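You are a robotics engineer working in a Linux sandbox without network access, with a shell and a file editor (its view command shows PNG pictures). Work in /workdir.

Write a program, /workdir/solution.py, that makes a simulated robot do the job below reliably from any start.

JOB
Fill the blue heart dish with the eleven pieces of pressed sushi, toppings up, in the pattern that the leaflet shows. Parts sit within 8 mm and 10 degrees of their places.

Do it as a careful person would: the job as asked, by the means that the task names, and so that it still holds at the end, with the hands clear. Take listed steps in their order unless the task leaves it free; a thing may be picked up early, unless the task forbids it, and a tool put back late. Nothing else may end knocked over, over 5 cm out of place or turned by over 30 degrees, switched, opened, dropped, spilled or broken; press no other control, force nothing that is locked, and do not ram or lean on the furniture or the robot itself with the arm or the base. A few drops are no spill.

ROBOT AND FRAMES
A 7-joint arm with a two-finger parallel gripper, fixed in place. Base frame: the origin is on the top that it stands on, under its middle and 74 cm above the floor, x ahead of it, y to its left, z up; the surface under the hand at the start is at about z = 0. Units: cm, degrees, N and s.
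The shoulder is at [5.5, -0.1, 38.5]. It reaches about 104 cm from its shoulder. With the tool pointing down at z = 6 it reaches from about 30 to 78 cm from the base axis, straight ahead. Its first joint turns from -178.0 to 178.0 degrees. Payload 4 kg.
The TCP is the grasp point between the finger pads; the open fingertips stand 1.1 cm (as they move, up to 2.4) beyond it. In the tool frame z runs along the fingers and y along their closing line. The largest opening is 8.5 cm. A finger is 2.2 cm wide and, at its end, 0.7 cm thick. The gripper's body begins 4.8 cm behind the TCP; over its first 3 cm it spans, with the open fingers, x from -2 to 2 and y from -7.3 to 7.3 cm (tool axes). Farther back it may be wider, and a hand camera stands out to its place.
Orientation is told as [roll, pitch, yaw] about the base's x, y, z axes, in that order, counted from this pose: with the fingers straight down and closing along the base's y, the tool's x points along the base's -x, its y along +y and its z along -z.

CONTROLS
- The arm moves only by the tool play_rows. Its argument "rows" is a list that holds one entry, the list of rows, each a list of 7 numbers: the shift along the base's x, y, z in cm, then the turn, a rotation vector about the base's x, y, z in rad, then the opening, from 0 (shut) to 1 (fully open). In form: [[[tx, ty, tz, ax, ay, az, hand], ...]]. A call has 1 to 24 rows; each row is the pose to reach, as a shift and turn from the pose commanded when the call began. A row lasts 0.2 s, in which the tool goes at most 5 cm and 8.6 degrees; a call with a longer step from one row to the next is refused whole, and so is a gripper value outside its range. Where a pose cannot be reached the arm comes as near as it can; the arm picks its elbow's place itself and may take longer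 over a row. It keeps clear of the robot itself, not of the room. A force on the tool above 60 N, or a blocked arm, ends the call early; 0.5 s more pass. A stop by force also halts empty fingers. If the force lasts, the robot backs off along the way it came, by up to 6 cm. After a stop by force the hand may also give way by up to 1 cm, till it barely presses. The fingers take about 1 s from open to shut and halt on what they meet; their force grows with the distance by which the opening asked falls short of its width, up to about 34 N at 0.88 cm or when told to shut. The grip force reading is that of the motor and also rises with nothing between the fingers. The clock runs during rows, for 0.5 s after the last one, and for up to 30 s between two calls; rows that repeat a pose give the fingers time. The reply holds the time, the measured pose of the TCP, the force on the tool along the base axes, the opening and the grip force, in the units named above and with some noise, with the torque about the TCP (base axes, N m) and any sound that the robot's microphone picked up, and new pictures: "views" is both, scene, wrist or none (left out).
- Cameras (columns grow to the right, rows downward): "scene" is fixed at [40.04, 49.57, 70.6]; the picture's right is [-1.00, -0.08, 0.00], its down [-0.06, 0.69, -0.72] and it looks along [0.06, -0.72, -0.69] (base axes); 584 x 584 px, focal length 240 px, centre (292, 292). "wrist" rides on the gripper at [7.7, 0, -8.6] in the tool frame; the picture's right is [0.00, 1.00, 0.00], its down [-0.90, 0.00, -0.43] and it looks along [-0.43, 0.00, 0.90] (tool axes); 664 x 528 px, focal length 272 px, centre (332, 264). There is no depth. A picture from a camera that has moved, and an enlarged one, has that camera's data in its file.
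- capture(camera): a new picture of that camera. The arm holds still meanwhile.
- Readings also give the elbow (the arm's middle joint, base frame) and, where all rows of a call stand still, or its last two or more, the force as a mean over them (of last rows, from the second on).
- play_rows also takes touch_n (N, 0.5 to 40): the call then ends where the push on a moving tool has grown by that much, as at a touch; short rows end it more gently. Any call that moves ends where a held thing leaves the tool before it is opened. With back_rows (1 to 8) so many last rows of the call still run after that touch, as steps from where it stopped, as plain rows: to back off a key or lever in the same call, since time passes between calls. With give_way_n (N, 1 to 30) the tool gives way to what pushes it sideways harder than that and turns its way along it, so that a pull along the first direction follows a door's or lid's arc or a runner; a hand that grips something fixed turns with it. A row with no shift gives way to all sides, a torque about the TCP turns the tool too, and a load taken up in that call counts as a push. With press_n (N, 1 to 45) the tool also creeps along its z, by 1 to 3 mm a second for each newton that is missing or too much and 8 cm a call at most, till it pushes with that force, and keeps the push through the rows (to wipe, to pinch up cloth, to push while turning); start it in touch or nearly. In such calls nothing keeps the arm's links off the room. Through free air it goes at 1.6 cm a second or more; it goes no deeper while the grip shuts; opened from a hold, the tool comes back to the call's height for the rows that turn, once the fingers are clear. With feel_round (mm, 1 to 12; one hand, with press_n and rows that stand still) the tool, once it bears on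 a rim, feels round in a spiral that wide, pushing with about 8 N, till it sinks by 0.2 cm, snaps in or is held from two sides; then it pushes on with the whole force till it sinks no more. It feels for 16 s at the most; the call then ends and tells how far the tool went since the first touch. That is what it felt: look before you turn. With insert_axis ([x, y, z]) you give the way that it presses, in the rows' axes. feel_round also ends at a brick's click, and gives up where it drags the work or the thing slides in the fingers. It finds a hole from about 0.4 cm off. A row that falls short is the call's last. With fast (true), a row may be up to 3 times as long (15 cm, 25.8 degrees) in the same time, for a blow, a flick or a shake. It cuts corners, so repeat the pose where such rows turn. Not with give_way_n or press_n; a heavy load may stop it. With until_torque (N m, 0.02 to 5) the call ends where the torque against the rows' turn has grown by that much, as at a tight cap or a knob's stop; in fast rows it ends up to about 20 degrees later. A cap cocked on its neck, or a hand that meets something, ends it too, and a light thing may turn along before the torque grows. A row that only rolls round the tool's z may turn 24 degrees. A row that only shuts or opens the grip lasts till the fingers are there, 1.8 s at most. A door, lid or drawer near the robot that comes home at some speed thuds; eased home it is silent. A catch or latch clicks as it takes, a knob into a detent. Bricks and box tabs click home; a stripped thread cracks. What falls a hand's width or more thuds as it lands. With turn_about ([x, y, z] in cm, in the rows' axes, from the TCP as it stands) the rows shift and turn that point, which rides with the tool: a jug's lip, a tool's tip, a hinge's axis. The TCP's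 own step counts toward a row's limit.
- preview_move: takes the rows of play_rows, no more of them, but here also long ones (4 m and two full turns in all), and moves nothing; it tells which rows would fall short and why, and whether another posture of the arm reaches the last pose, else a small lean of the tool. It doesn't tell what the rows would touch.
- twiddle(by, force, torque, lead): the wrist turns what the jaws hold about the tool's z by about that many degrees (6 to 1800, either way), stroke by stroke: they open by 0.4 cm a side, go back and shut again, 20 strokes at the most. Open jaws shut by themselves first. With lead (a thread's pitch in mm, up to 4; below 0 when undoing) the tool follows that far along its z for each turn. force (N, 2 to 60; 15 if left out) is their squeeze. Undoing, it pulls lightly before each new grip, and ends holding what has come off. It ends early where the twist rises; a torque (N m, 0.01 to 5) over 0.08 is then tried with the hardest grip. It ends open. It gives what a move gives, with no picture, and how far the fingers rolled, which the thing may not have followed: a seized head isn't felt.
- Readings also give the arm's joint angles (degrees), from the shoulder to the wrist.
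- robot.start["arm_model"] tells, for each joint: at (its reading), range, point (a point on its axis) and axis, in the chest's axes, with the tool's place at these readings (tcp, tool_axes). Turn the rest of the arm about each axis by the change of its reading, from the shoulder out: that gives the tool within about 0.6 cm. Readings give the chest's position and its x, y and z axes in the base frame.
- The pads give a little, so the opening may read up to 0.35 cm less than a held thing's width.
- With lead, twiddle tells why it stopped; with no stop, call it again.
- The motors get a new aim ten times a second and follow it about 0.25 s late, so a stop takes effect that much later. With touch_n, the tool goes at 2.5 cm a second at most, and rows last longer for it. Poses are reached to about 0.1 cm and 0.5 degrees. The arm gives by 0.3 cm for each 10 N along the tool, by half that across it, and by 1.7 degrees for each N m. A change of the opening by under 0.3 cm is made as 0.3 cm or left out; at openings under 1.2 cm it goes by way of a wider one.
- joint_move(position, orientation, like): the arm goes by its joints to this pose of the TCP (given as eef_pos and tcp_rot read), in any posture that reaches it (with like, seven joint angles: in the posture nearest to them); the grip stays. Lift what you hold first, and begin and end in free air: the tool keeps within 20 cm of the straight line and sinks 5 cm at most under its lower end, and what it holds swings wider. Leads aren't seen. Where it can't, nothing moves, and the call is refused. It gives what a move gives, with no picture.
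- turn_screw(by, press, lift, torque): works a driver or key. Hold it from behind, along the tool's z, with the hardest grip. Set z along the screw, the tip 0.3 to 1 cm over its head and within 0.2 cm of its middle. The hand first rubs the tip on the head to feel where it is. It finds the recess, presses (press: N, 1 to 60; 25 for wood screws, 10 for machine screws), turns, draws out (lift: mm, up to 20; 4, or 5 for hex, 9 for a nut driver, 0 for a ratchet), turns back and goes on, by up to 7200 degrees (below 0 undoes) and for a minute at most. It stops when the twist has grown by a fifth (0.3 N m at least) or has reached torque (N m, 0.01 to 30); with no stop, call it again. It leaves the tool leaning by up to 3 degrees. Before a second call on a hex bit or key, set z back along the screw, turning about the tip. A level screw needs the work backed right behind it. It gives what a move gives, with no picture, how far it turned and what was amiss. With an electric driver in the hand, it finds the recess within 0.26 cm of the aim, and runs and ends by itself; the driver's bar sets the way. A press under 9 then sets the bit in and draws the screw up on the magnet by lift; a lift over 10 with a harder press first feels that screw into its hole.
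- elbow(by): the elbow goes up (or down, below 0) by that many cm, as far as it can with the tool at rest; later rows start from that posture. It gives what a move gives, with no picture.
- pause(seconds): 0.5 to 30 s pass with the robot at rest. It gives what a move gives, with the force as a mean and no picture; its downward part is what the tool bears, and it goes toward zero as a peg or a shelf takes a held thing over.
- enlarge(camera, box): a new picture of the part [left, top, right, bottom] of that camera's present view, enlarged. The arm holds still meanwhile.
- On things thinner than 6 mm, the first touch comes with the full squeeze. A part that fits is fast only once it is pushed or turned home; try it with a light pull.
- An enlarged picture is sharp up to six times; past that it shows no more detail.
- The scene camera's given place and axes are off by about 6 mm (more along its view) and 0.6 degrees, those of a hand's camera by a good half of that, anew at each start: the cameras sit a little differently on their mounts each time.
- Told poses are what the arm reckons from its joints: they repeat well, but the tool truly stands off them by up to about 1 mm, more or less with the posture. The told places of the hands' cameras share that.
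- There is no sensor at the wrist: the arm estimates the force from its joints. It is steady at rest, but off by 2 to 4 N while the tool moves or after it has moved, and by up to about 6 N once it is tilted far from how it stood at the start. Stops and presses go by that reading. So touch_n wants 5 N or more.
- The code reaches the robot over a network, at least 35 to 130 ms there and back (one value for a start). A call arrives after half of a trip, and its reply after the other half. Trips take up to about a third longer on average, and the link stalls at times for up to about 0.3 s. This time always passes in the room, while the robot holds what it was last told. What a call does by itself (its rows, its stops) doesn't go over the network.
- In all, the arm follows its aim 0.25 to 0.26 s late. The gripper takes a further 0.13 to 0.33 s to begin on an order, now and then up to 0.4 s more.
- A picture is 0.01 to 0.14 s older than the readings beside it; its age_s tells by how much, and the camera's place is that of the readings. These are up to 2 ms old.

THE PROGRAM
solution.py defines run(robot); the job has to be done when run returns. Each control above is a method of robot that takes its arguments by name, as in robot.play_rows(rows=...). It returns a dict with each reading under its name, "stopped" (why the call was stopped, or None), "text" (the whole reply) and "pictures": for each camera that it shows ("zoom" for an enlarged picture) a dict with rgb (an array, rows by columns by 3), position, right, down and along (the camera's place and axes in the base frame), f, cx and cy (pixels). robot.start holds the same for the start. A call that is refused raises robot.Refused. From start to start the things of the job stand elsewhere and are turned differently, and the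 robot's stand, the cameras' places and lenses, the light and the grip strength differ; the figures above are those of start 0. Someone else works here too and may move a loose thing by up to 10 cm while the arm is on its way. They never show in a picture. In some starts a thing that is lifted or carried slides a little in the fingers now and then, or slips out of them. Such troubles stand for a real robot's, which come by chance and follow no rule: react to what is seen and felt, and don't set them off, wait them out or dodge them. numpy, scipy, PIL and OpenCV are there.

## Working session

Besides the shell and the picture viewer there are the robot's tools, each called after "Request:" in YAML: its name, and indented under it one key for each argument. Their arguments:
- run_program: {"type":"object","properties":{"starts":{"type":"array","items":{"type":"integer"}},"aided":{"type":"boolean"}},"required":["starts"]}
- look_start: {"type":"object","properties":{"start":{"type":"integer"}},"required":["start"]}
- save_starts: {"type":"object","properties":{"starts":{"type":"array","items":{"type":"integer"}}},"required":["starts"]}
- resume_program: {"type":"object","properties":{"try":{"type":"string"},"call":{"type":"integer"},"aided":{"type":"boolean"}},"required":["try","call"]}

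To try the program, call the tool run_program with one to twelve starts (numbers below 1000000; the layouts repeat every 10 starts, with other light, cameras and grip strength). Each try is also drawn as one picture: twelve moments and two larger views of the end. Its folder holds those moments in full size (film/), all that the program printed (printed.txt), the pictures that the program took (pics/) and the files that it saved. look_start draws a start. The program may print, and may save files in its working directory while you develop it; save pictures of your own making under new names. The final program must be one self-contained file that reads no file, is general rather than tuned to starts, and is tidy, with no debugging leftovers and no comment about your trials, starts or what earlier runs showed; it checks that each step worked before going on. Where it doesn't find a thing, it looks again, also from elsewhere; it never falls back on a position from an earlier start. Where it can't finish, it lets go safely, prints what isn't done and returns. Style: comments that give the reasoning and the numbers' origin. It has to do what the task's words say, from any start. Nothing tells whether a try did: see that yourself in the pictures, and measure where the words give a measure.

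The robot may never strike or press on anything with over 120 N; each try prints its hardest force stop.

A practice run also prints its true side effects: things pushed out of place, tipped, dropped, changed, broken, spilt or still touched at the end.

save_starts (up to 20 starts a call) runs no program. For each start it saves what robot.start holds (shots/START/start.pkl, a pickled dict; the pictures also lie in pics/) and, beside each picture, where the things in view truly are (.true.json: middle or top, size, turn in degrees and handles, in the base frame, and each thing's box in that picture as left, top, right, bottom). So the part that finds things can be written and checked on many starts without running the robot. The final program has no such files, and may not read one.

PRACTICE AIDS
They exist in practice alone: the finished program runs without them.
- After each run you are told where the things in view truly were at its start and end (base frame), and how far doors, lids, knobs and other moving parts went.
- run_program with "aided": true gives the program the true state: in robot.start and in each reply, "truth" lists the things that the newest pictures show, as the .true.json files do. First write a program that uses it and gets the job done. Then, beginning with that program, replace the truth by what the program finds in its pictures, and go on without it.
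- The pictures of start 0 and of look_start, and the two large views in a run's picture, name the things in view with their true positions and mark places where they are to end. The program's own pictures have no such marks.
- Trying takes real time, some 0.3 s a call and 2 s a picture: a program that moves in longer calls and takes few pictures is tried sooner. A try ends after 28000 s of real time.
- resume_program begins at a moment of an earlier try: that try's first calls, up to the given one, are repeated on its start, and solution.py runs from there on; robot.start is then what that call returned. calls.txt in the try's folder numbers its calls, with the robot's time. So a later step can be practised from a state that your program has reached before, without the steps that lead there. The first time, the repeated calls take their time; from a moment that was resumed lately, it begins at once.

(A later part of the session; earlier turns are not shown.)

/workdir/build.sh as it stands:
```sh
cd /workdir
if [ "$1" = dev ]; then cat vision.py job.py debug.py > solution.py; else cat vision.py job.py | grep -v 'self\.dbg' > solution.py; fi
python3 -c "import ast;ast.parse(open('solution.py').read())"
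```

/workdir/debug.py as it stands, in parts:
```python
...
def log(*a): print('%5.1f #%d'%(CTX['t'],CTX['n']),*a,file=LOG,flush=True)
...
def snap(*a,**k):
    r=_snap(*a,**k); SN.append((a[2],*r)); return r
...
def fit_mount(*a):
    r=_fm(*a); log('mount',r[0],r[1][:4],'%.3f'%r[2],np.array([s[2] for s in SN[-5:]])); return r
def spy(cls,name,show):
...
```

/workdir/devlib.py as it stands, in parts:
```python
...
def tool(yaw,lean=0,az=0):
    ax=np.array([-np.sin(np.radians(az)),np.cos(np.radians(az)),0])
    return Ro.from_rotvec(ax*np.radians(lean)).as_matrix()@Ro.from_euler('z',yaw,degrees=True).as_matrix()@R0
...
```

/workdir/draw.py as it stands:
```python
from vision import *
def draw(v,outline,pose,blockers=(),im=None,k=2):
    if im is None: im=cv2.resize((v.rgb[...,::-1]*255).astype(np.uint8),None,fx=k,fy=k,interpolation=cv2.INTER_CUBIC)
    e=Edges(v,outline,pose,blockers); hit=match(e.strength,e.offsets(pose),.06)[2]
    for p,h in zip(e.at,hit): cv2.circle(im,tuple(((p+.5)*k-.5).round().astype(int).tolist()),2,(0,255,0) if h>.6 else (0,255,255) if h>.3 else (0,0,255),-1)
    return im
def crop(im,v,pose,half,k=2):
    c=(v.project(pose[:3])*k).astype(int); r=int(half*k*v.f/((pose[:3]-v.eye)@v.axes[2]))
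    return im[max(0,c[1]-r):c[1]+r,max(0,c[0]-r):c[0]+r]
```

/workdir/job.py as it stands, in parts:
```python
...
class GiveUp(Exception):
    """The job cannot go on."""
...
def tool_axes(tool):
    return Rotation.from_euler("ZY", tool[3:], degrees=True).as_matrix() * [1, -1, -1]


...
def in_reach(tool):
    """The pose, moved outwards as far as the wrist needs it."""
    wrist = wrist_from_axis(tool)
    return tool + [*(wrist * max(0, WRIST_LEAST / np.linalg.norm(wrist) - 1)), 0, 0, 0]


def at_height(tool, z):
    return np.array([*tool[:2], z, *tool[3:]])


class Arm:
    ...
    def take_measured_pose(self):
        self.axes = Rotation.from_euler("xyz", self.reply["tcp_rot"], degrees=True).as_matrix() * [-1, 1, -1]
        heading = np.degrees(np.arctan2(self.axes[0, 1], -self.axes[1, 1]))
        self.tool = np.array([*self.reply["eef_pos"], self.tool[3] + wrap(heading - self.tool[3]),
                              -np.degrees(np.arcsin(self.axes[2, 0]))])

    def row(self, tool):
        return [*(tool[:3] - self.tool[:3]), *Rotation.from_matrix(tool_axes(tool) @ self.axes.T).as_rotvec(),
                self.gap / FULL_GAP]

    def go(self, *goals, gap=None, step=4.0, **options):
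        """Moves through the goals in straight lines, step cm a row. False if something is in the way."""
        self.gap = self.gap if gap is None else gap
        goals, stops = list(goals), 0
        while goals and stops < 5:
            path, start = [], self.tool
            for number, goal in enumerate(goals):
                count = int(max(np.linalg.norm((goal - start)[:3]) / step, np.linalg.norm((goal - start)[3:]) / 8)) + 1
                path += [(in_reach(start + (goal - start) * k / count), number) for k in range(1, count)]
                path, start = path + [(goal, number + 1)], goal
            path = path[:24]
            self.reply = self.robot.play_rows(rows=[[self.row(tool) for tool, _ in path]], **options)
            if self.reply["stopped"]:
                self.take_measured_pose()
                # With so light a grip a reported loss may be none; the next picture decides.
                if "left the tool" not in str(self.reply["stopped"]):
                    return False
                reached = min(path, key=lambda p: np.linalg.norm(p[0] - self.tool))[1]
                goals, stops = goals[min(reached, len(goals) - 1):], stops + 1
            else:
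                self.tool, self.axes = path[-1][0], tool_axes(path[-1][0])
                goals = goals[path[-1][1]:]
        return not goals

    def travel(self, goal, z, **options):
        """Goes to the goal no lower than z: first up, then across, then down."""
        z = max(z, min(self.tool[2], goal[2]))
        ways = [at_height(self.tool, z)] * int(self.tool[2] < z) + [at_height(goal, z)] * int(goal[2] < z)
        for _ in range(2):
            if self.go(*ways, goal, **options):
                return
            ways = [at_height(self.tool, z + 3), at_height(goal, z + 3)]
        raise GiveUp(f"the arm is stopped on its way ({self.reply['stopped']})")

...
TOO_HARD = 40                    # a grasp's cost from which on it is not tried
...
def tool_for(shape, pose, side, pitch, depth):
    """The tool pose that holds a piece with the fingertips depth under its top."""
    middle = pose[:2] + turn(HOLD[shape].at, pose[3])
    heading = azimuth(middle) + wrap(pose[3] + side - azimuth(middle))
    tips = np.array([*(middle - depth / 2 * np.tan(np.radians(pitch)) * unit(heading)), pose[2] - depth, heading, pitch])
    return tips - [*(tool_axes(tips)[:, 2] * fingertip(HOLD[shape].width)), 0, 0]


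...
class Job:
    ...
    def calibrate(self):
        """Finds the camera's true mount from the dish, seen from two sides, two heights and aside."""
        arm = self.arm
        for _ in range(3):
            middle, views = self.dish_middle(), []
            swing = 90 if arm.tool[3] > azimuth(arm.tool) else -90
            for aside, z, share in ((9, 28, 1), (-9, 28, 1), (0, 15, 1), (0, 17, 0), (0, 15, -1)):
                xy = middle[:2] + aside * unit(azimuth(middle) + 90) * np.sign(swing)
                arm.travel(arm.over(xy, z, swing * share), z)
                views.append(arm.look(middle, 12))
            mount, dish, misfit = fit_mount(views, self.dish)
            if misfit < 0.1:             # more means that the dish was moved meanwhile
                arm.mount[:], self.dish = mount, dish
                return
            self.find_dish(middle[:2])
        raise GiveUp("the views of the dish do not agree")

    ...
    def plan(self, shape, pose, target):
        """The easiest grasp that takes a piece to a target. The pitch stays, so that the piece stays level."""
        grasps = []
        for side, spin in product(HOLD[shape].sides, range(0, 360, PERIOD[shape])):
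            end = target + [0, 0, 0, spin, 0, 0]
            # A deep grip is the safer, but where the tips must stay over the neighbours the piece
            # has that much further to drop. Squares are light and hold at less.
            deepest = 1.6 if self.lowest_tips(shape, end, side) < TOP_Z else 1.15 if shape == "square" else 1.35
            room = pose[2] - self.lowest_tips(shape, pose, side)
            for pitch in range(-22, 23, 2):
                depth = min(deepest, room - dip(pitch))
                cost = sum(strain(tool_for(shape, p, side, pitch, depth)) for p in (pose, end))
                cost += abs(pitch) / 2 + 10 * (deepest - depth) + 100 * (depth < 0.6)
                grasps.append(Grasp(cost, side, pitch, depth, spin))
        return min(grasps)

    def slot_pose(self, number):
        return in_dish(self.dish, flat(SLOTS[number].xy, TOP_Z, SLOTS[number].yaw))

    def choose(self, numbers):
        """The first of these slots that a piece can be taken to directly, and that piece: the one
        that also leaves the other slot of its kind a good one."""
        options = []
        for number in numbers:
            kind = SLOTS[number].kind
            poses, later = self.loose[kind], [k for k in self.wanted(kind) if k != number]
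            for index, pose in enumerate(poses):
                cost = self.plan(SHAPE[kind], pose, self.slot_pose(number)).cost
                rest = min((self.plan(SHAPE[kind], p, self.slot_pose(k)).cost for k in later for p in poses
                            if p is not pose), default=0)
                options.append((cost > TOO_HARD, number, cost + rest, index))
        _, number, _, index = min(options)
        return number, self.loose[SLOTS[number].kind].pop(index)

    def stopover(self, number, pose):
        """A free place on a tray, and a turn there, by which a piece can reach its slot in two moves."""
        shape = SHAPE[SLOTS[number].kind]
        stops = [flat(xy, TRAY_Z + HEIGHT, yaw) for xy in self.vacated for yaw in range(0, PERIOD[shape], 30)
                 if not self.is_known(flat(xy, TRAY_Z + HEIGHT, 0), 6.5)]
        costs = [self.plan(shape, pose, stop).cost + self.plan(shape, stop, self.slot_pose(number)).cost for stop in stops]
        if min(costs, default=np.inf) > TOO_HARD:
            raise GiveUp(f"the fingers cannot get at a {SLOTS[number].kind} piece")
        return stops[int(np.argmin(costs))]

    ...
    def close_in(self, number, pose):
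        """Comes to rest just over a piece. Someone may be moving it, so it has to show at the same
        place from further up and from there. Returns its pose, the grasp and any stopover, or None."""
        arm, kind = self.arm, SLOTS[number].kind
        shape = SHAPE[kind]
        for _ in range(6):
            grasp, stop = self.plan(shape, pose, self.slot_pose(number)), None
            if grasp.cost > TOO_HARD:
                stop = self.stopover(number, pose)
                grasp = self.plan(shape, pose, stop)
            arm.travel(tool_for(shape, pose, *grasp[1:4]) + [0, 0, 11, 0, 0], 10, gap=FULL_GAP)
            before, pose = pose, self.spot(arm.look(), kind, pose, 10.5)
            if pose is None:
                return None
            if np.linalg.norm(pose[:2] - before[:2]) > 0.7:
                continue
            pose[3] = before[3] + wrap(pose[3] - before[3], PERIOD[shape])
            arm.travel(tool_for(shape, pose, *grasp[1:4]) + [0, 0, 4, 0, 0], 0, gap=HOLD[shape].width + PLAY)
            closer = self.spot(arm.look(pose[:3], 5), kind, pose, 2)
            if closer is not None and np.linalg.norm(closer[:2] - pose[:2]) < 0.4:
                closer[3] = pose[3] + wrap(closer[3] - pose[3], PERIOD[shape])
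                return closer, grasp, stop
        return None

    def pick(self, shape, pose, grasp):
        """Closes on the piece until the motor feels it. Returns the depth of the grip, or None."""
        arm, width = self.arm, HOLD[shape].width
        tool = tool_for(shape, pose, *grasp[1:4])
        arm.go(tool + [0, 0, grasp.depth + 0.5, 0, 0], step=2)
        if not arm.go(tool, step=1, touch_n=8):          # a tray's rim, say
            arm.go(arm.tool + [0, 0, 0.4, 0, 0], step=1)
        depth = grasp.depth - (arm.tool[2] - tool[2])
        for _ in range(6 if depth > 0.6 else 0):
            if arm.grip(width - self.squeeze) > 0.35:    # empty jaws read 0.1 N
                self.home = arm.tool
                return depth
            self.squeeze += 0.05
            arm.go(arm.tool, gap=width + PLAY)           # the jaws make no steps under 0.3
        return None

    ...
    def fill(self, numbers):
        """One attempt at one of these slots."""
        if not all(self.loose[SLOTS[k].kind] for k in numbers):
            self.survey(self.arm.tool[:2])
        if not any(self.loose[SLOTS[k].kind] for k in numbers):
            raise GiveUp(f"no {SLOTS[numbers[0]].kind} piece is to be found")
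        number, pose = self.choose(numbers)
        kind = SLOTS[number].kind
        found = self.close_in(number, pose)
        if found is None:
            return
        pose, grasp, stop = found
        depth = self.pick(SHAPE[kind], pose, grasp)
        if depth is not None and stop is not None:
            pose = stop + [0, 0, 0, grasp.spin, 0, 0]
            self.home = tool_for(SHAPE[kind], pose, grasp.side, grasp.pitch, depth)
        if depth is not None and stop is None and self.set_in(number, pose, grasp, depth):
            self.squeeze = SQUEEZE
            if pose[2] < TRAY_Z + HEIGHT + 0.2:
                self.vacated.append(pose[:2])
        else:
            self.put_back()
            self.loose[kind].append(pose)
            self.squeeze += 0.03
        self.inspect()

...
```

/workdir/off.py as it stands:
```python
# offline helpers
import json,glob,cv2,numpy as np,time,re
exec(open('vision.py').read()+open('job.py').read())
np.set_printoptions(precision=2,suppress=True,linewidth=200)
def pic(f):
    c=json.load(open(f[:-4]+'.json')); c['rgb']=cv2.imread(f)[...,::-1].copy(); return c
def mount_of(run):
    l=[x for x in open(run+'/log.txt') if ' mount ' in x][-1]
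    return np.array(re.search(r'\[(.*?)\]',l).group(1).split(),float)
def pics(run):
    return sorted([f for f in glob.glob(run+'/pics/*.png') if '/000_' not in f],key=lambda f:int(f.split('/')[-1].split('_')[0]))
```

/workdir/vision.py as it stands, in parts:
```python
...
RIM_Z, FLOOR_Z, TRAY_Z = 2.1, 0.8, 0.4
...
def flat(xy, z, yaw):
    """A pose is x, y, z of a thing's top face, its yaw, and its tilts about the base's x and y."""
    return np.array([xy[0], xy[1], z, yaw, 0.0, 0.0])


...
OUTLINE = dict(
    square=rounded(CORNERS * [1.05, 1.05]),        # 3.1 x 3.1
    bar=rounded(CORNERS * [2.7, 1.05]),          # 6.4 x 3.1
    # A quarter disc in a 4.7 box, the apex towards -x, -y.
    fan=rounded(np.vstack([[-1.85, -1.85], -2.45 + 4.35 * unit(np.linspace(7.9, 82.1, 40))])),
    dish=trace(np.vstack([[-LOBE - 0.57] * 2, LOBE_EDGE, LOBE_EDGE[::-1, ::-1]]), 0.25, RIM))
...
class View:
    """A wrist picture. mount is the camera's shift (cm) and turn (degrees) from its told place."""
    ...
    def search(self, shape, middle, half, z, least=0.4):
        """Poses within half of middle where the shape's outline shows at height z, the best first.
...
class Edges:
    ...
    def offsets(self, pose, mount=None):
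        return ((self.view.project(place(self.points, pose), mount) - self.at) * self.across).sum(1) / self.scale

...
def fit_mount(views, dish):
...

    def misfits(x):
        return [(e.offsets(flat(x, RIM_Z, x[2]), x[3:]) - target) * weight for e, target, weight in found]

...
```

View /workdir/m.png

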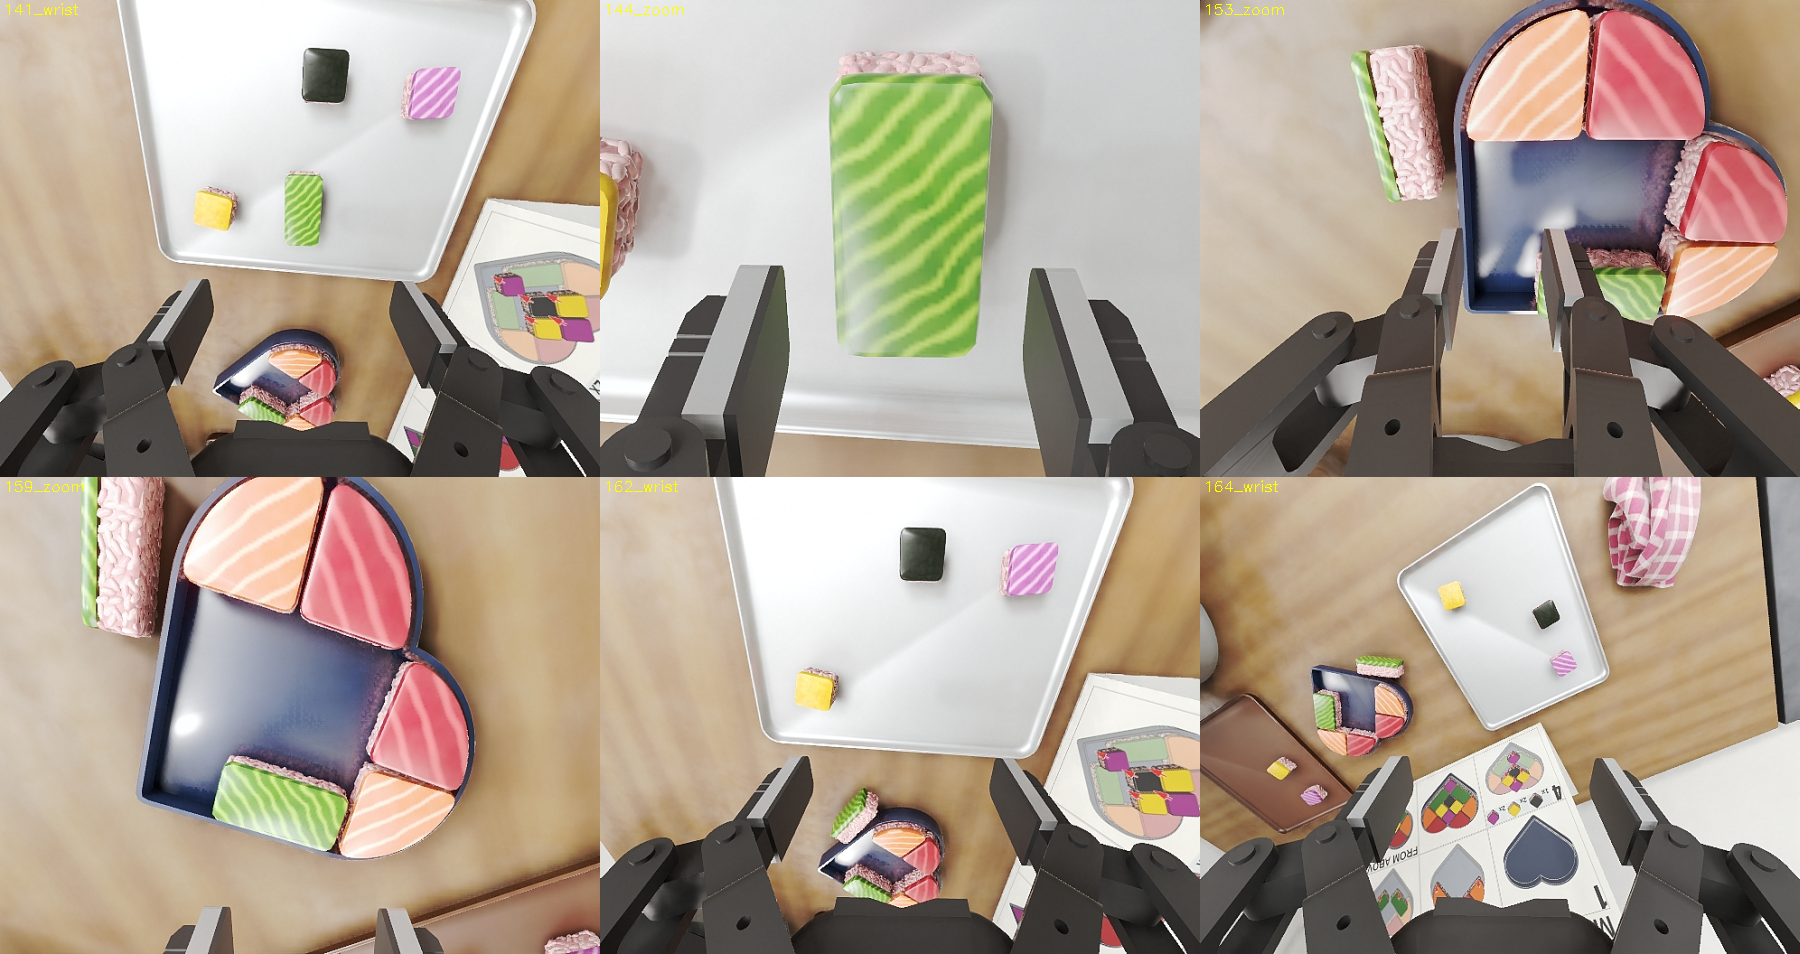

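```bash
cd /workdir && python3 - <<'E'
import re,glob,numpy as np
for d in sorted(glob.glob('runs/020_start[0356789]')):
    L=open(d+'/log.txt').read().split('\n'); out=[]
    for l in L:
        m=re.search(r'spot (\w+) d \[(.*?)\]',l)
        if m:
            v=np.array(m.group(2).split(),float)
            if np.hypot(*v[:2])>.5: out.append(l[:70])
    fq=[];eq=[]
    for l in L:
        m=re.search(r' q ((?:\(?\d+\)? ?){11})',l)
        if m:
            for t in m.group(1).split():
                (eq if t[0]=='(' else fq).append(int(t.strip('()')))
    print(d,out,'filled',sorted(fq)[:5],'empty',sorted(eq)[-3:], 'dishq',sorted(re.findall(r'dish_under_hand.*q0.(\d+)','\n'.join(L)))[:3], 'spotq',sorted(re.findall(r'spot.* q0.(\d+)','\n'.join(L)))[:3])
    print('   ',' '.join(re.sub(r'\s+',',',x.strip()) for x in re.findall(r'NEW \d+ \[(.*?)\]','\n'.join(L))))
    print('   gaps',re.findall(r'gap (\S+)','\n'.join(L)))
E
ls runs | head -70 | tr '\n' ' '
```

```text
runs/020_start0 [] filled [77, 81, 81, 83, 83] empty [55, 58, 62] dishq ['62', '72', '75'] spotq ['78', '78', '80']
    -0.01,0.1,-0.35 -0.02,-0.,0.43 0.04,0.,0.31 -0.11,0.04,0.71 0.09,0.03,-0.04 0.05,0.07,-0.04 0.03,-0.12,0.73 0.04,-0.06,0.48 -0.,-0.07,-0.04 0.06,0.12,-0.06 0.01,-0.02,0.6
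   gaps ['0.25', '0.25', '0.24', '0.26', '0.27', '0.27', '0.35', '0.25', '0.26', '0.26', '0.28']
runs/020_start3 [] filled [84, 85, 85, 85, 85] empty [56, 57, 58] dishq ['72', '73', '77'] spotq ['86', '88', '90']
    0.03,0.09,0.07 0.06,0.07,-0.37 0.02,-0.19,0.26 -0.15,-0.,-0.01 -0.03,0.09,-0.2 -0.04,0.01,-0.01 0.03,-0.03,-1. 0.01,0.12,0.41 0.05,-0.11,0.35 0.03,-0.05,-0.18 -0.05,0.02,-0.02
   gaps ['0.25', '0.25', '0.25', '0.24', '0.27', '0.27', '0.32', '0.24', '0.24', '0.18', '0.30']
runs/020_start5 ['102.4 #62 spot tuna d [ 0.36  0.42 -0.13] q0.93 err [ 0.06  0.11 -0.13'] filled [74, 74, 76, 77, 77] empty [53, 54, 55] dishq ['65', '68', '75'] spotq ['76', '79', '84']
    0.07,0.06,1.11 -0.04,-0.03,0.56 -0.03,0.01,-0.1 0.05,-0.03,-0.49 0.05,-0.,-0.13 -0.03,-0.04,0.04 -0.01,0.02,-0.15 -0.05,0.06,0.36 -0.04,0.01,0.56 -0.02,0.,-0.96 -0.05,0.09,-0.94
   gaps ['0.25', '0.25', '0.25', '0.26', '0.27', '0.28', '0.31', '0.29', '0.30', '0.22', '0.31']
runs/020_start6 [] filled [84, 87, 88, 88, 88] empty [56, 56, 59] dishq ['80', '86', '86'] spotq ['85', '91', '94']
    0.07,0.04,0.79 -0.03,-0.14,0.69 0.05,-0.07,-2.34 -0.08,-0.11,0.3 -0.02,0.06,0.16
   gaps ['0.25', '0.25', '0.25', '0.27', '0.28', '0.19']
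runs/020_start7 [] filled [72, 72, 74, 75, 76] empty [54, 56, 57] dishq ['68', '69', '76'] spotq ['75', '78', '85']
    0.04,0.05,-0.24 0.03,0.1,-1.02 0.08,-0.11,-0.73 -0.12,-0.05,0.34 -0.1,0.08,0.08 0.07,0.16,0.51 -0.02,0.04,0.25 0.01,0.11,-1.51 0.,-0.02,-0.99 0.06,-0.06,-1.31 0.07,-0.03,1.02
   gaps ['0.25', '0.25', '0.26', '0.24', '0.28', '0.27', '0.29', '0.23', '0.25', '0.17', '0.25']
runs/020_start8 [] filled [80, 81, 85, 85, 85] empty [55, 57, 58] dishq ['78', '78', '79'] spotq ['85', '87', '88']
    0.08,0.05,0.38 -0.02,0.03,-0.09 -0.16,0.07,2.79 -0.01,-0.07,0.25 0.14,0.05,-0.02 -0.04,0.04,-0.35 -0.06,0.11,-0.73 0.01,0.06,-0.04 -0.02,-0.03,-0.34 -0.01,0.05,-1.73 0.01,-0.1,0.12
   gaps ['0.25', '0.25', '0.25', '0.26', '0.28', '0.27', '0.35', '0.28', '0.27', '0.21', '0.18']
runs/020_start9 [] filled [77, 78, 80, 80, 80] empty [54, 54, 58] dishq ['67', '74', '76'] spotq ['71', '78', '89']
    0.07,0.09,0.75 -0.16,-0.13,2.41 -0.08,-0.02,0.77 -0.15,-0.07,-0.13 -0.,-0.02,0.42 0.05,-0.02,0.38 0.04,-0.03,0.03 -0.04,0.09,-0.11 -0.03,-0.07,1.07 0.07,0.04,0.25 0.01,0.08,-0.58
   gaps ['0.25', '0.25', '0.24', '0.27', '0.28', '0.18', '0.27', '0.25', '0.27', '0.22', '0.21']
002_start0 003_start1 004_start1 005_start1 006_start1 007_start0 007_start2 007_start3 007_start4 007_start5 007_start6 007_start7 007_start8 007_start9 008_start4 009_start4 010_start4 011_start4 012_start0 012_start3 012_start4 012_start7 013_start1 014_start1 015_start1 016_start1 016_start5 017_start1 018_start1 019_start1 020_start0 020_start2 020_start3 020_start4 020_start5 020_start6 020_start7 020_start8 020_start9 021_start2 
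```

```bash
cd /workdir && python3 - <<'E'
import json,glob,numpy as np
for d in sorted(glob.glob('runs/0*')):
    try: T=[json.loads(l) for l in open(d+'/truth.jsonl')]
    except: continue
    D=[(i,t['centre'][:2],t['yaw']) for i,x in enumerate(T) for t in x['truth'] or [] if t['name']=='heart dish']
    ev=[(a[0],b[0],np.round(np.subtract(b[1],a[1]),1).tolist(),b[2]-a[2]) for a,b in zip(D,D[1:]) if np.linalg.norm(np.subtract(a[1],b[1]))>.25]
    # pieces at tray/table height that changed place
    seen={}; pe=[]
    for i,x in enumerate(T):
        for t in x['truth'] or []:
            k=t['name'].split()[0]
            if k in('salmon','tuna','cucumber','radish','egg','nori') and t['foot_top_z'][0]<.6:
                L=seen.setdefault(k,[])
                if all(np.linalg.norm(np.subtract(t['centre'][:2],p))>.7 for p in L):
                    L.append(t['centre'][:2])
                    if len(L)>(1 if k=='nori' else 2): pe.append((i,k,t['centre'][:2],t['foot_top_z'],t['tilt']))
    if ev or pe: print(d,len(T),'dish',ev,'pieces',pe[:6])
E
head -8 runs/020_start9/log.txt | cut -c1-200; head -8 runs/020_start3/log.txt | cut -c1-200;
```

```text
runs/007_start0 49 dish [] pieces [(14, 'tuna', [45.8, 11.2], [0.4, 2.7], 0)]
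runs/007_start2 50 dish [] pieces [(49, 'nori', [36.3, -6.7], [0.5, 2.8], 0)]
runs/007_start3 50 dish [] pieces [(32, 'nori', [56.0, 19.4], [0.4, 2.7], 0), (33, 'nori', [52.7, 21.4], [0.4, 2.7], 0)]
runs/007_start5 49 dish [] pieces [(4, 'salmon', [60.3, 8.1], [0.4, 2.7], 0)]
runs/007_start7 49 dish [] pieces [(14, 'tuna', [52.0, 22.5], [0.3, 2.6], 0)]
runs/012_start0 52 dish [] pieces [(4, 'salmon', [55.1, -0.4], [0.4, 2.7], 0)]
runs/012_start3 50 dish [] pieces [(10, 'salmon', [16.2, -13.7], [0.4, 2.7], 0), (29, 'cucumber', [36.8, -0.8], [0.5, 4.8], 19)]
runs/012_start4 56 dish [(5, 6, [-7.6, 5.0], 0.0)] pieces [(11, 'salmon', [17.9, -14.2], [0.4, 2.7], 0), (31, 'cucumber', [51.9, 10.9], [0.4, 2.7], 0), (36, 'radish', [28.6, -24.7], [0.4, 2.7], 0), (41, 'nori', [41.8, 7.3], [0.0, 2.3], 0)]
runs/014_start1 5 dish [] pieces [(3, 'cucumber', [46.2, 6.0], [-0.1, 4.3], 20)]
runs/015_start1 42 dish [] pieces [(1, 'cucumber', [29.9, 28.0], [0.0, 2.3], 0), (10, 'cucumber', [31.2, 26.8], [0.0, 2.3], 0), (14, 'cucumber', [35.5, 22.6], [0.0, 2.3], 0), (16, 'cucumber', [25.4, 32.7], [0.0, 2.3], 0), (38, 'cucumber', [32.8, 25.3], [0.0, 2.3], 0), (40, 'cucumber', [24.3, 34.0], [0.0, 2.3], 0)]
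runs/016_start1 102 dish [] pieces [(1, 'cucumber', [29.9, 27.9], [0.0, 2.3], 0), (49, 'cucumber', [29.5, 28.5], [0.0, 2.3], 0), (94, 'cucumber', [31.0, 27.2], [0.0, 2.3], 0)]
runs/016_start5 102 dish [] pieces [(1, 'cucumber', [30.0, 28.0], [0.0, 2.3], 0)]
runs/020_start6 43 dish [] pieces [(38, 'cucumber', [37.0, 3.3], [0.0, 3.1], 90)]
 12.6 #8 find_dish [ 36.71  -4.87   2.1  273.  ] 4 [0.68 0.85 0.97]
 26.0 #18 mount [-0.36 -0.44  0.54  0.55 -0.77  0.34] [ 36.67  -4.81   2.1  275.82] 0.140 [0.82 0.96 0.92 0.95 0.96]
 33.5 #22 find_dish [ 36.76  -4.88   2.1  276.  ] 2 [0.97 0.98]
 47.1 #32 mount [-0.13 -0.28  0.68  0.06 -0.03 -0.19] [ 36.71  -4.8    2.1  275.08] 0.015 [0.96 0.94 0.96 0.95 0.92]
 51.0 #34 inspect dish q0.93 [-0.    0.04  0.04] q (28) (42) (34) (39) (33) (36) (49) (2) (2) (7) (4)
 89.4 #48 survey {'salmon': [[14.7, -15.6, 2.7], [56.2, 4.2, 2.7]], 'tuna': [[17.9, -34.2, 2.7], [54.1, 22.7, 2.7]], 'cucumber': [[8.3, -24.0, 2.7], [51.3, 11.3, 2.7]], 'radish': [[25.5, -27.2, 2.7], 
 94.3 #50 spot salmon d [ 0.03  0.01 -0.04] q0.78 err [-0.08 -0.09 -0.04 -0.3 ] tilt 0
 97.1 #52 spot salmon d [-0.03 -0.02  0.01] q0.89 err [-0.11 -0.11 -0.03 -0.14] tilt 0
 14.7 #8 find_dish [ 34.29  -4.83   2.1  264.  ] 4 [0.56 0.89 0.97]
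 30.3 #18 mount [-0.14 -0.08  0.33  0.52 -0.86  0.45] [ 34.02  -4.54   2.1  264.58] 0.139 [0.84 0.96 0.91 0.94 0.95]
 38.6 #22 find_dish [ 33.84  -4.5    2.1  264.  ] 2 [0.97 0.98]
 51.1 #32 mount [ 0.14  0.1   0.46  0.01 -0.06  0.14] [ 34.06  -4.53   2.1  263.98] 0.021 [0.97 0.93 0.96 0.94 0.92]
 55.1 #34 inspect dish q0.90 [-0.02 -0.01  0.01] q (35) (45) (41) (41) (37) (40) (51) (7) (6) (9) (8)
 70.6 #36 survey {'salmon': [[14.5, -16.2, 2.7], [55.7, 4.5, 2.7]], 'tuna': [[18.5, -34.6, 2.7], [53.6, 23.2, 2.7]], 'cucumber': [[8.3, -24.8, 2.7], [50.9, 11.5, 2.7]], 'radish': [[25.5, -27.4, 2.7], 
 78.1 #40 spot salmon d [-0.1  -0.03 -0.05] q0.90 err [ 0.03 -0.04 -0.03 -0.09] tilt 0
 78.1 #40 close_in 0 [ 55.73   4.46   2.67 229.91] [  0.01 135.     0.     1.6    0.  ]
```

```bash
cd /workdir && cat > t5.py <<'E'
from off import *
from draw import *
ims=[]
for run,dish in (('runs/020_start3',flat((34.06,-4.53),2.1,263.98)),('runs/020_start9',flat((36.71,-4.8),2.1,275.08))):
    Z=[f for f in pics(run) if 'zoom' in f][:5]
    for f in Z[:2]:
        v=View(pic(f),np.zeros(6),8.5)
        S=v.search('dish',dish[:2],1.5,RIM_Z); own,q=snap([v],OUTLINE['dish'],S[0],[0.25,0.25,0.5,1.5,0.3,0.3]); print(f,v.eye,S[0],own,q)
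        ims.append(cv2.resize(draw(v,OUTLINE['dish'],own),None,fx=.6,fy=.6,interpolation=cv2.INTER_AREA))
h=min(i.shape[0] for i in ims); w=min(i.shape[1] for i in ims); ims=[i[:h,:w] for i in ims]
cv2.imwrite('m.png',np.vstack([np.hstack(ims[:2]),np.hstack(ims[2:])]))
T=[json.loads(l) for l in open('runs/020_start6/truth.jsonl')]
print([t for t in T[38]['truth'] if 'cuc' in t['name']])
T=[json.loads(l) for l in open('runs/012_start3/truth.jsonl')]
print([t for t in T[29]['truth'] if 'cuc' in t['name']])
E
python3 t5.py
```

```text
runs/020_start3/pics/012_zoom.png [ 31.44 -19.43  36.62] [ 34.06  -4.75   2.1  264.     0.     0.  ] [ 34.28  -4.69   1.55 263.76  -0.02   0.05] 0.8379712503319124
runs/020_start3/pics/015_zoom.png [38.03 -2.57 36.62] [ 34.28  -4.97   2.1  264.     0.     0.  ] [ 34.25  -4.82   2.47 263.8   -0.03   0.01] 0.9609457238007048
runs/020_start9/pics/012_zoom.png [ 34.37 -19.66  36.6 ] [ 36.71  -4.8    2.1  276.     0.     0.  ] [ 36.52  -4.92   2.84 275.34  -0.    -0.01] 0.8452886517290302
runs/020_start9/pics/014_zoom.png [40.28 -2.31 36.66] [ 36.71  -4.8    2.1  276.     0.     0.  ] [ 36.64  -4.86   2.82 275.23  -0.03   0.  ] 0.9583203689643457
[{'name': 'cucumber sushi bar', 'centre': [37.0, 3.3, 1.5], 'size': [6.4, 3.1, 2.3], 'yaw': -171.0, 'tilt': 90, 'foot_top_z': [0.0, 3.1]}, {'name': 'cucumber sushi bar', 'centre': [29.0, -6.7, 2.0], 'size': [6.4, 3.1, 2.3], 'yaw': -86.0, 'tilt': 0, 'foot_top_z': [0.8, 3.1]}]
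[{'name': 'cucumber sushi bar', 'centre': [36.8, -0.8, 2.7], 'size': [6.4, 3.1, 2.3], 'yaw': 132.0, 'tilt': 19, 'foot_top_z': [0.5, 4.8]}, {'name': 'cucumber sushi bar', 'centre': [36.0, -1.7, 4.6], 'size': [6.4, 3.1, 2.3], 'yaw': -7.0, 'tilt': 19, 'foot_top_z': [3.0, 6.2]}]
```

View /workdir/m.png

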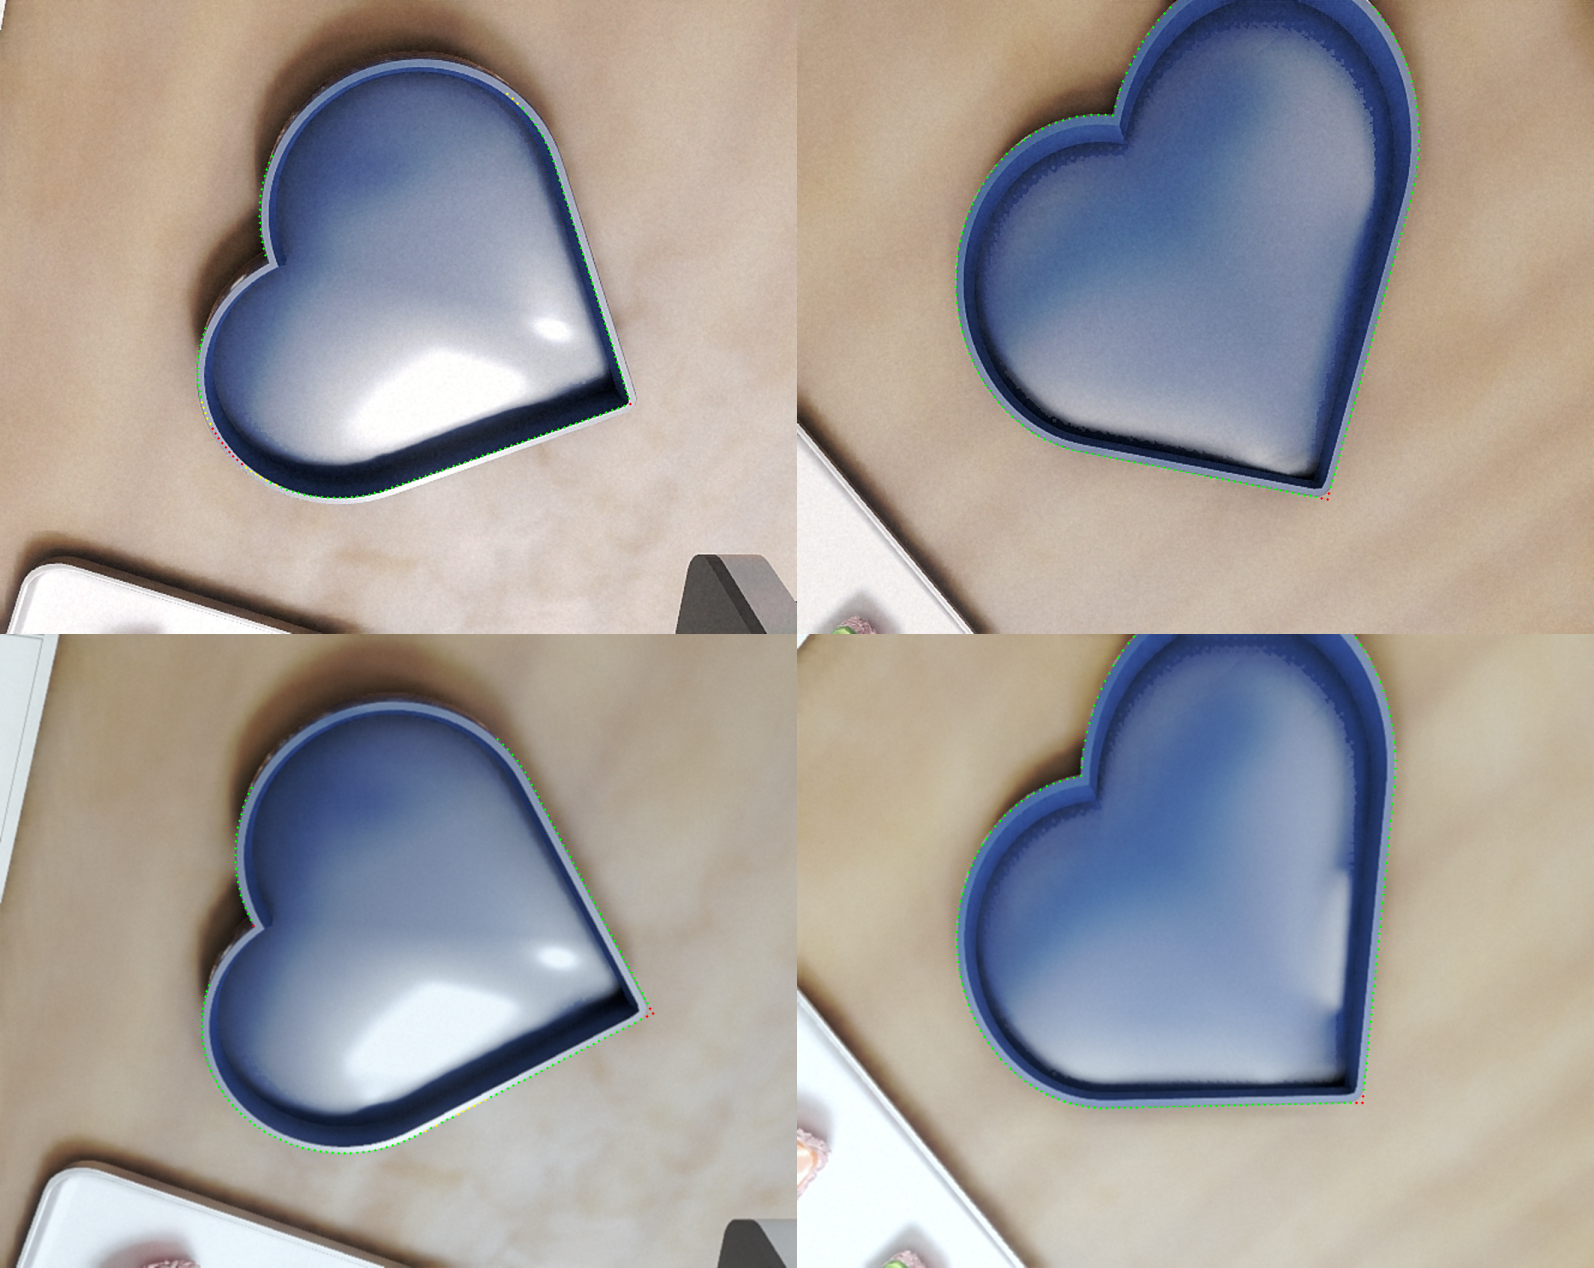

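```bash
cd /workdir && python3 - <<'E'
v=open('vision.py').read()
a=v.index('    def misfits(x):')
v=v[:a]+'''    def misfits(x, chosen):
        return [(e.offsets(flat(x, RIM_Z, x[2]), x[3:]) - target) * weight for e, target, weight in chosen]

    def fit(chosen):
        # A view is good to some 0.015 cm; the mount is off by some 0.4 cm and 0.4 degrees.
        x = least_squares(lambda x: np.concatenate([m / 0.015 for m in misfits(x, chosen)] + [x[3:] / 0.4]),
                          np.r_[dish[[0, 1, 3]], np.zeros(6)]).x
        return x[3:], flat(x, RIM_Z, x[2]), max(map(np.linalg.norm, misfits(x, chosen)))

    # Glare on the rim can spoil a view, so one may be left out; but all of them count if they agree.
    fits = [fit(chosen) for count in (len(views), len(views) - 1) for chosen in combinations(found, count)]
    return min(fits, key=lambda result: max(result[2], 0.03), default=(None, None, np.inf))
'''
open('vision.py','w').write(v)

s=open('job.py').read()
a=s.index('    def go(self'); b=s.index('    def travel(self')
s=s[:a]+'''    def path(self, goals, step, turn_step):
        """Poses on straight lines through the goals, each with the number of goals passed by then."""
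        path, start = [], self.tool
        for number, goal in enumerate(goals):
            way = goal - start
            count = int(max(np.linalg.norm(way[:3]) / step, np.linalg.norm(way[3:]) / turn_step)) + 1
            path += [(in_reach(start + way * k / count), number) for k in range(1, count)] + [(goal, number + 1)]
            start = goal
        return path[:24]

    def reaches(self, *goals):
        """Whether the arm can go to these poses in turn, over the top, without meeting its own stand."""
        ways = [tool for goal in goals for tool in (at_height(goal, 12), goal, at_height(goal, 12))]
        return "would fall short" not in self.robot.preview_move(rows=[[self.row(t) for t, _ in self.path(ways, 20, 60)]])

    def go(self, *goals, gap=None, step=4.0, **options):
        """Moves through the goals, step cm a row. False if something is in the way."""
        self.gap = self.gap if gap is None else gap
        goals, stops = list(goals), 0
        while goals and stops < 5:
            path = self.path(goals, step, 8)
            self.reply = self.robot.play_rows(rows=[[self.row(tool) for tool, _ in path]], **options)
            if self.reply["stopped"]:
                self.take_measured_pose()
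                # With so light a grip a reported loss may be none; the next picture decides.
                if "left the tool" not in str(self.reply["stopped"]):
                    return False
                reached = min(path, key=lambda p: np.linalg.norm(p[0] - self.tool))[1]
                goals, stops = goals[min(reached, len(goals) - 1):], stops + 1
            else:
                self.tool, self.axes = path[-1][0], tool_axes(path[-1][0])
                goals = goals[path[-1][1]:]
                if np.linalg.norm(self.reply["eef_pos"] - self.tool[:3]) > 0.5:      # out of reach
                    self.take_measured_pose()
        return not goals

'''+s[b:]
s=s.replace('''        """The easiest grasp that takes a piece to a target. The pitch stays, so that the piece stays level."""''','''        """The grasps that take a piece to a target, the easiest first. The pitch stays, so the piece stays level."""''')
s=s.replace("for pitch in range(-22, 23, 2):","for pitch in range(-32, 33, 2):")
s=s.replace("        return min(grasps)\n",'''        return sorted(grasps)

    def try_out(self, shape, pose, target):
        """The easiest grasp for which the arm reaches both ends, or None."""
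        for grasp in self.plan(shape, pose, target)[:40]:
            ends = [tool_for(shape, p, *grasp[1:4]) for p in (pose, target + [0, 0, 0, grasp.spin, 0, 0])]
            if grasp.cost < TOO_HARD and self.arm.reaches(*ends):
                return grasp
        return None
''')
s=s.replace("self.slot_pose(number)).cost\n","self.slot_pose(number))[0].cost\n").replace("self.slot_pose(k)).cost","self.slot_pose(k))[0].cost")
s=s.replace("costs = [self.plan(shape, pose, stop).cost + self.plan(shape, stop, self.slot_pose(number)).cost for stop in stops]","costs = [self.plan(shape, pose, stop)[0].cost + self.plan(shape, stop, self.slot_pose(number))[0].cost for stop in stops]")
s=s.replace('''            grasp, stop = self.plan(shape, pose, self.slot_pose(number)), None
            if grasp.cost > TOO_HARD:
                stop = self.stopover(number, pose)
                grasp = self.plan(shape, pose, stop)
''','''            grasp, stop = self.try_out(shape, pose, self.slot_pose(number)), None
            if grasp is None:
                stop = self.stopover(number, pose)
                grasp = self.try_out(shape, pose, stop)
            if grasp is None:
                raise GiveUp(f"the arm cannot get at a {kind} piece")
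''')
s=s.replace("if misfit < 0.1: ","if misfit < 0.05:")
s=s.replace("self.squeeze += 0.05","self.squeeze = min(self.squeeze + 0.05, 0.45)").replace("self.squeeze += 0.03","self.squeeze = min(self.squeeze + 0.03, 0.45)")
open('job.py','w').write(s)
d=open('debug.py').read()
d=d.replace("log('mount',r[0],r[1][:4],","log('mount',r[0],r[1],")
open('debug.py','w').write(d)
E
cat > t6.py <<'E'
from off import *
for run in sorted(glob.glob('runs/020_start*')):
    l=open(run+'/log.txt').readline(); d=np.array(re.search(r'\[(.*?)\]',l).group(1).split(),float)
    Z=[View(pic(f),np.zeros(6),8.5) for f in pics(run) if 'zoom' in f and int(f.split('/')[-1][:3])<30][:5]
    m,dish,q=fit_mount(Z,flat(d[:2],2.1,d[3])); print(run,m,mount_of(run)-m,'%.3f'%q)
E
python3 t6.py; bash build.sh dev
```

```text
runs/020_start0 [ 0.33 -0.18 -0.84  0.37  0.53 -0.55] [ 0. -0. -0.  0.  0.  0.] 0.020
runs/020_start2 [-0.03  0.04  0.27  0.03  0.33 -0.21] [-0.08  0.01  0.02  0.04 -0.12  0.04] 0.017
runs/020_start3 [ 0.11  0.1   0.46  0.04 -0.02 -0.14] [ 0.03  0.    0.   -0.03 -0.04  0.28] 0.013
runs/020_start4 [-0.07  0.05  0.06 -0.09  0.02  0.23] [-0.  0. -0.  0.  0.  0.] 0.012
runs/020_start5 [-0.22 -0.3  -0.14  0.26 -0.21 -0.1 ] [ 0.02  0.02  0.   -0.04  0.02  0.12] 0.030
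runs/020_start6 [-0.12  0.1   0.44 -0.13  0.1   0.53] [-0. -0.  0.  0.  0. -0.] 0.018
runs/020_start7 [-0.39 -0.05  0.11  0.02  0.12  0.11] [ 0.  0. -0. -0.  0. -0.] 0.024
runs/020_start8 [ 0.17 -0.03 -0.77  0.06 -0.03 -0.16] [-0.  0.  0.  0.  0.  0.] 0.014
runs/020_start9 [-0.12 -0.21  0.69 -0.11  0.01 -0.2 ] [-0.01 -0.07 -0.01  0.17 -0.04  0.01] 0.013
```

Request:
run_program:
  starts: [2,4]
  aided: true

```text
start 2: the program ran to its end; ended at 182 s after 133 calls; force stops 0; side effects: none; picture: runs/022_start2/film.png
truly, at the start (base frame, cm): heart dish middle [33.8, -6.7, 1.1], turned -128.0 degrees; salmon sushi fan middle [58.1, 4.0, 1.6], turned -123.0 degrees; salmon sushi fan middle [16.6, -15.1, 1.6], turned -57.0 degrees; tuna sushi fan middle [19.4, -34.0, 1.6], turned -137.0 degrees; tuna sushi fan middle [53.7, 22.4, 1.6], turned -38.0 degrees; cucumber sushi bar middle [52.4, 10.4, 1.6], turned -129.0 degrees; cucumber sushi bar middle [9.9, -23.4, 1.6], turned -51.0 degrees; radish sushi square middle [65.1, 11.9, 1.6], turned -125.0 degrees; radish sushi square middle [27.0, -26.9, 1.6], turned -143.0 degrees; egg sushi square middle [46.3, 15.1, 1.6], turned -143.0 degrees; egg sushi square middle [21.3, -21.5, 1.6], turned -125.0 degrees; nori sushi square middle [59.5, 17.4, 1.6], turned -130.0 degrees; sushi heart leaflet middle [57.6, -21.4, 13.3], turned -134.0 degrees; brown sushi tray middle [17.8, -24.3, 0.7], turned -137.0 degrees
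truly, at the end (base frame, cm): heart dish middle [33.8, -6.7, 1.1], turned -128.0 degrees; salmon sushi fan middle [31.9, -14.0, 2.0], turned -173.0 degrees; salmon sushi fan middle [40.4, -2.8, 2.0], turned 7.0 degrees; tuna sushi fan middle [36.7, -13.5, 2.0], turned -83.0 degrees; tuna sushi fan middle [41.1, -7.7, 2.0], turned -83.0 degrees; cucumber sushi bar middle [52.4, 10.4, 1.6], turned -129.0 degrees; cucumber sushi bar middle [30.2, -8.3, 2.0], turned -83.0 degrees; radish sushi square middle [65.1, 11.9, 1.6], turned -125.0 degrees; egg sushi square middle [46.3, 15.1, 1.6], turned -143.0 degrees; egg sushi square middle [21.3, -21.5, 1.6], turned -125.0 degrees; nori sushi square middle [59.5, 17.4, 1.6], turned -130.0 degrees; sushi heart leaflet middle [57.6, -21.4, 13.3], turned -134.0 degrees; brown sushi tray middle [17.8, -24.3, 0.7], turned -137.0 degrees; steel sushi tray middle [55.7, 13.5, 0.7], turned -133.0 degrees
Stopped: the fingers cannot get at a cucumber piece
Not in place: cucumber, radish, nori, egg, egg, radish

start 4: the program ran to its end; ended at 211 s after 159 calls; force stops 0; side effects: none; picture: runs/022_start4/film.png
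truly, at the start (base frame, cm): heart dish middle [37.5, -6.1, 1.1], turned -112.0 degrees; salmon sushi fan middle [56.5, 4.5, 1.6], turned -127.0 degrees; salmon sushi fan middle [16.7, -14.5, 1.6], turned -52.0 degrees; tuna sushi fan middle [21.1, -33.0, 1.6], turned -132.0 degrees; tuna sushi fan middle [53.6, 23.1, 1.6], turned -42.0 degrees; cucumber sushi bar middle [51.3, 11.3, 1.6], turned -133.0 degrees; cucumber sushi bar middle [10.8, -23.3, 1.6], turned -46.0 degrees; radish sushi square middle [64.1, 11.7, 1.6], turned -129.0 degrees; radish sushi square middle [28.2, -25.3, 1.6], turned -138.0 degrees; egg sushi square middle [45.6, 16.5, 1.6], turned -147.0 degrees; egg sushi square middle [22.0, -20.4, 1.6], turned -120.0 degrees; nori sushi square middle [59.0, 17.7, 1.6], turned -134.0 degrees; sushi heart leaflet middle [55.1, -22.5, 13.3], turned -135.0 degrees; steel sushi tray middle [54.8, 14.1, 0.7], turned -137.0 degrees
truly, at the end (base frame, cm): heart dish middle [37.5, -6.1, 1.1], turned -112.0 degrees; salmon sushi fan middle [37.7, -13.8, 2.0], turned -157.0 degrees; salmon sushi fan middle [34.6, -4.7, 2.0], turned 0.0 degrees; tuna sushi fan middle [44.9, -5.2, 2.0], turned -66.0 degrees; tuna sushi fan middle [42.2, -11.9, 2.0], turned -68.0 degrees; cucumber sushi bar middle [51.3, 11.3, 1.6], turned -133.0 degrees; cucumber sushi bar middle [10.8, -23.3, 1.6], turned -46.0 degrees; radish sushi square middle [64.1, 11.7, 1.6], turned -129.0 degrees; radish sushi square middle [28.2, -25.3, 1.6], turned -138.0 degrees; egg sushi square middle [45.6, 16.5, 1.6], turned -147.0 degrees; egg sushi square middle [22.0, -20.4, 1.6], turned -120.0 degrees; nori sushi square middle [59.0, 17.7, 1.6], turned -134.0 degrees; sushi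 heart leaflet middle [55.1, -22.5, 13.3], turned -135.0 degrees; brown sushi tray middle [18.7, -23.5, 0.7], turned -132.0 degrees; steel sushi tray middle [54.8, 14.1, 0.7], turned -137.0 degrees
Stopped: the fingers cannot get at a salmon piece
Not in place: salmon, cucumber, cucumber, radish, nori, egg, egg, radish
```

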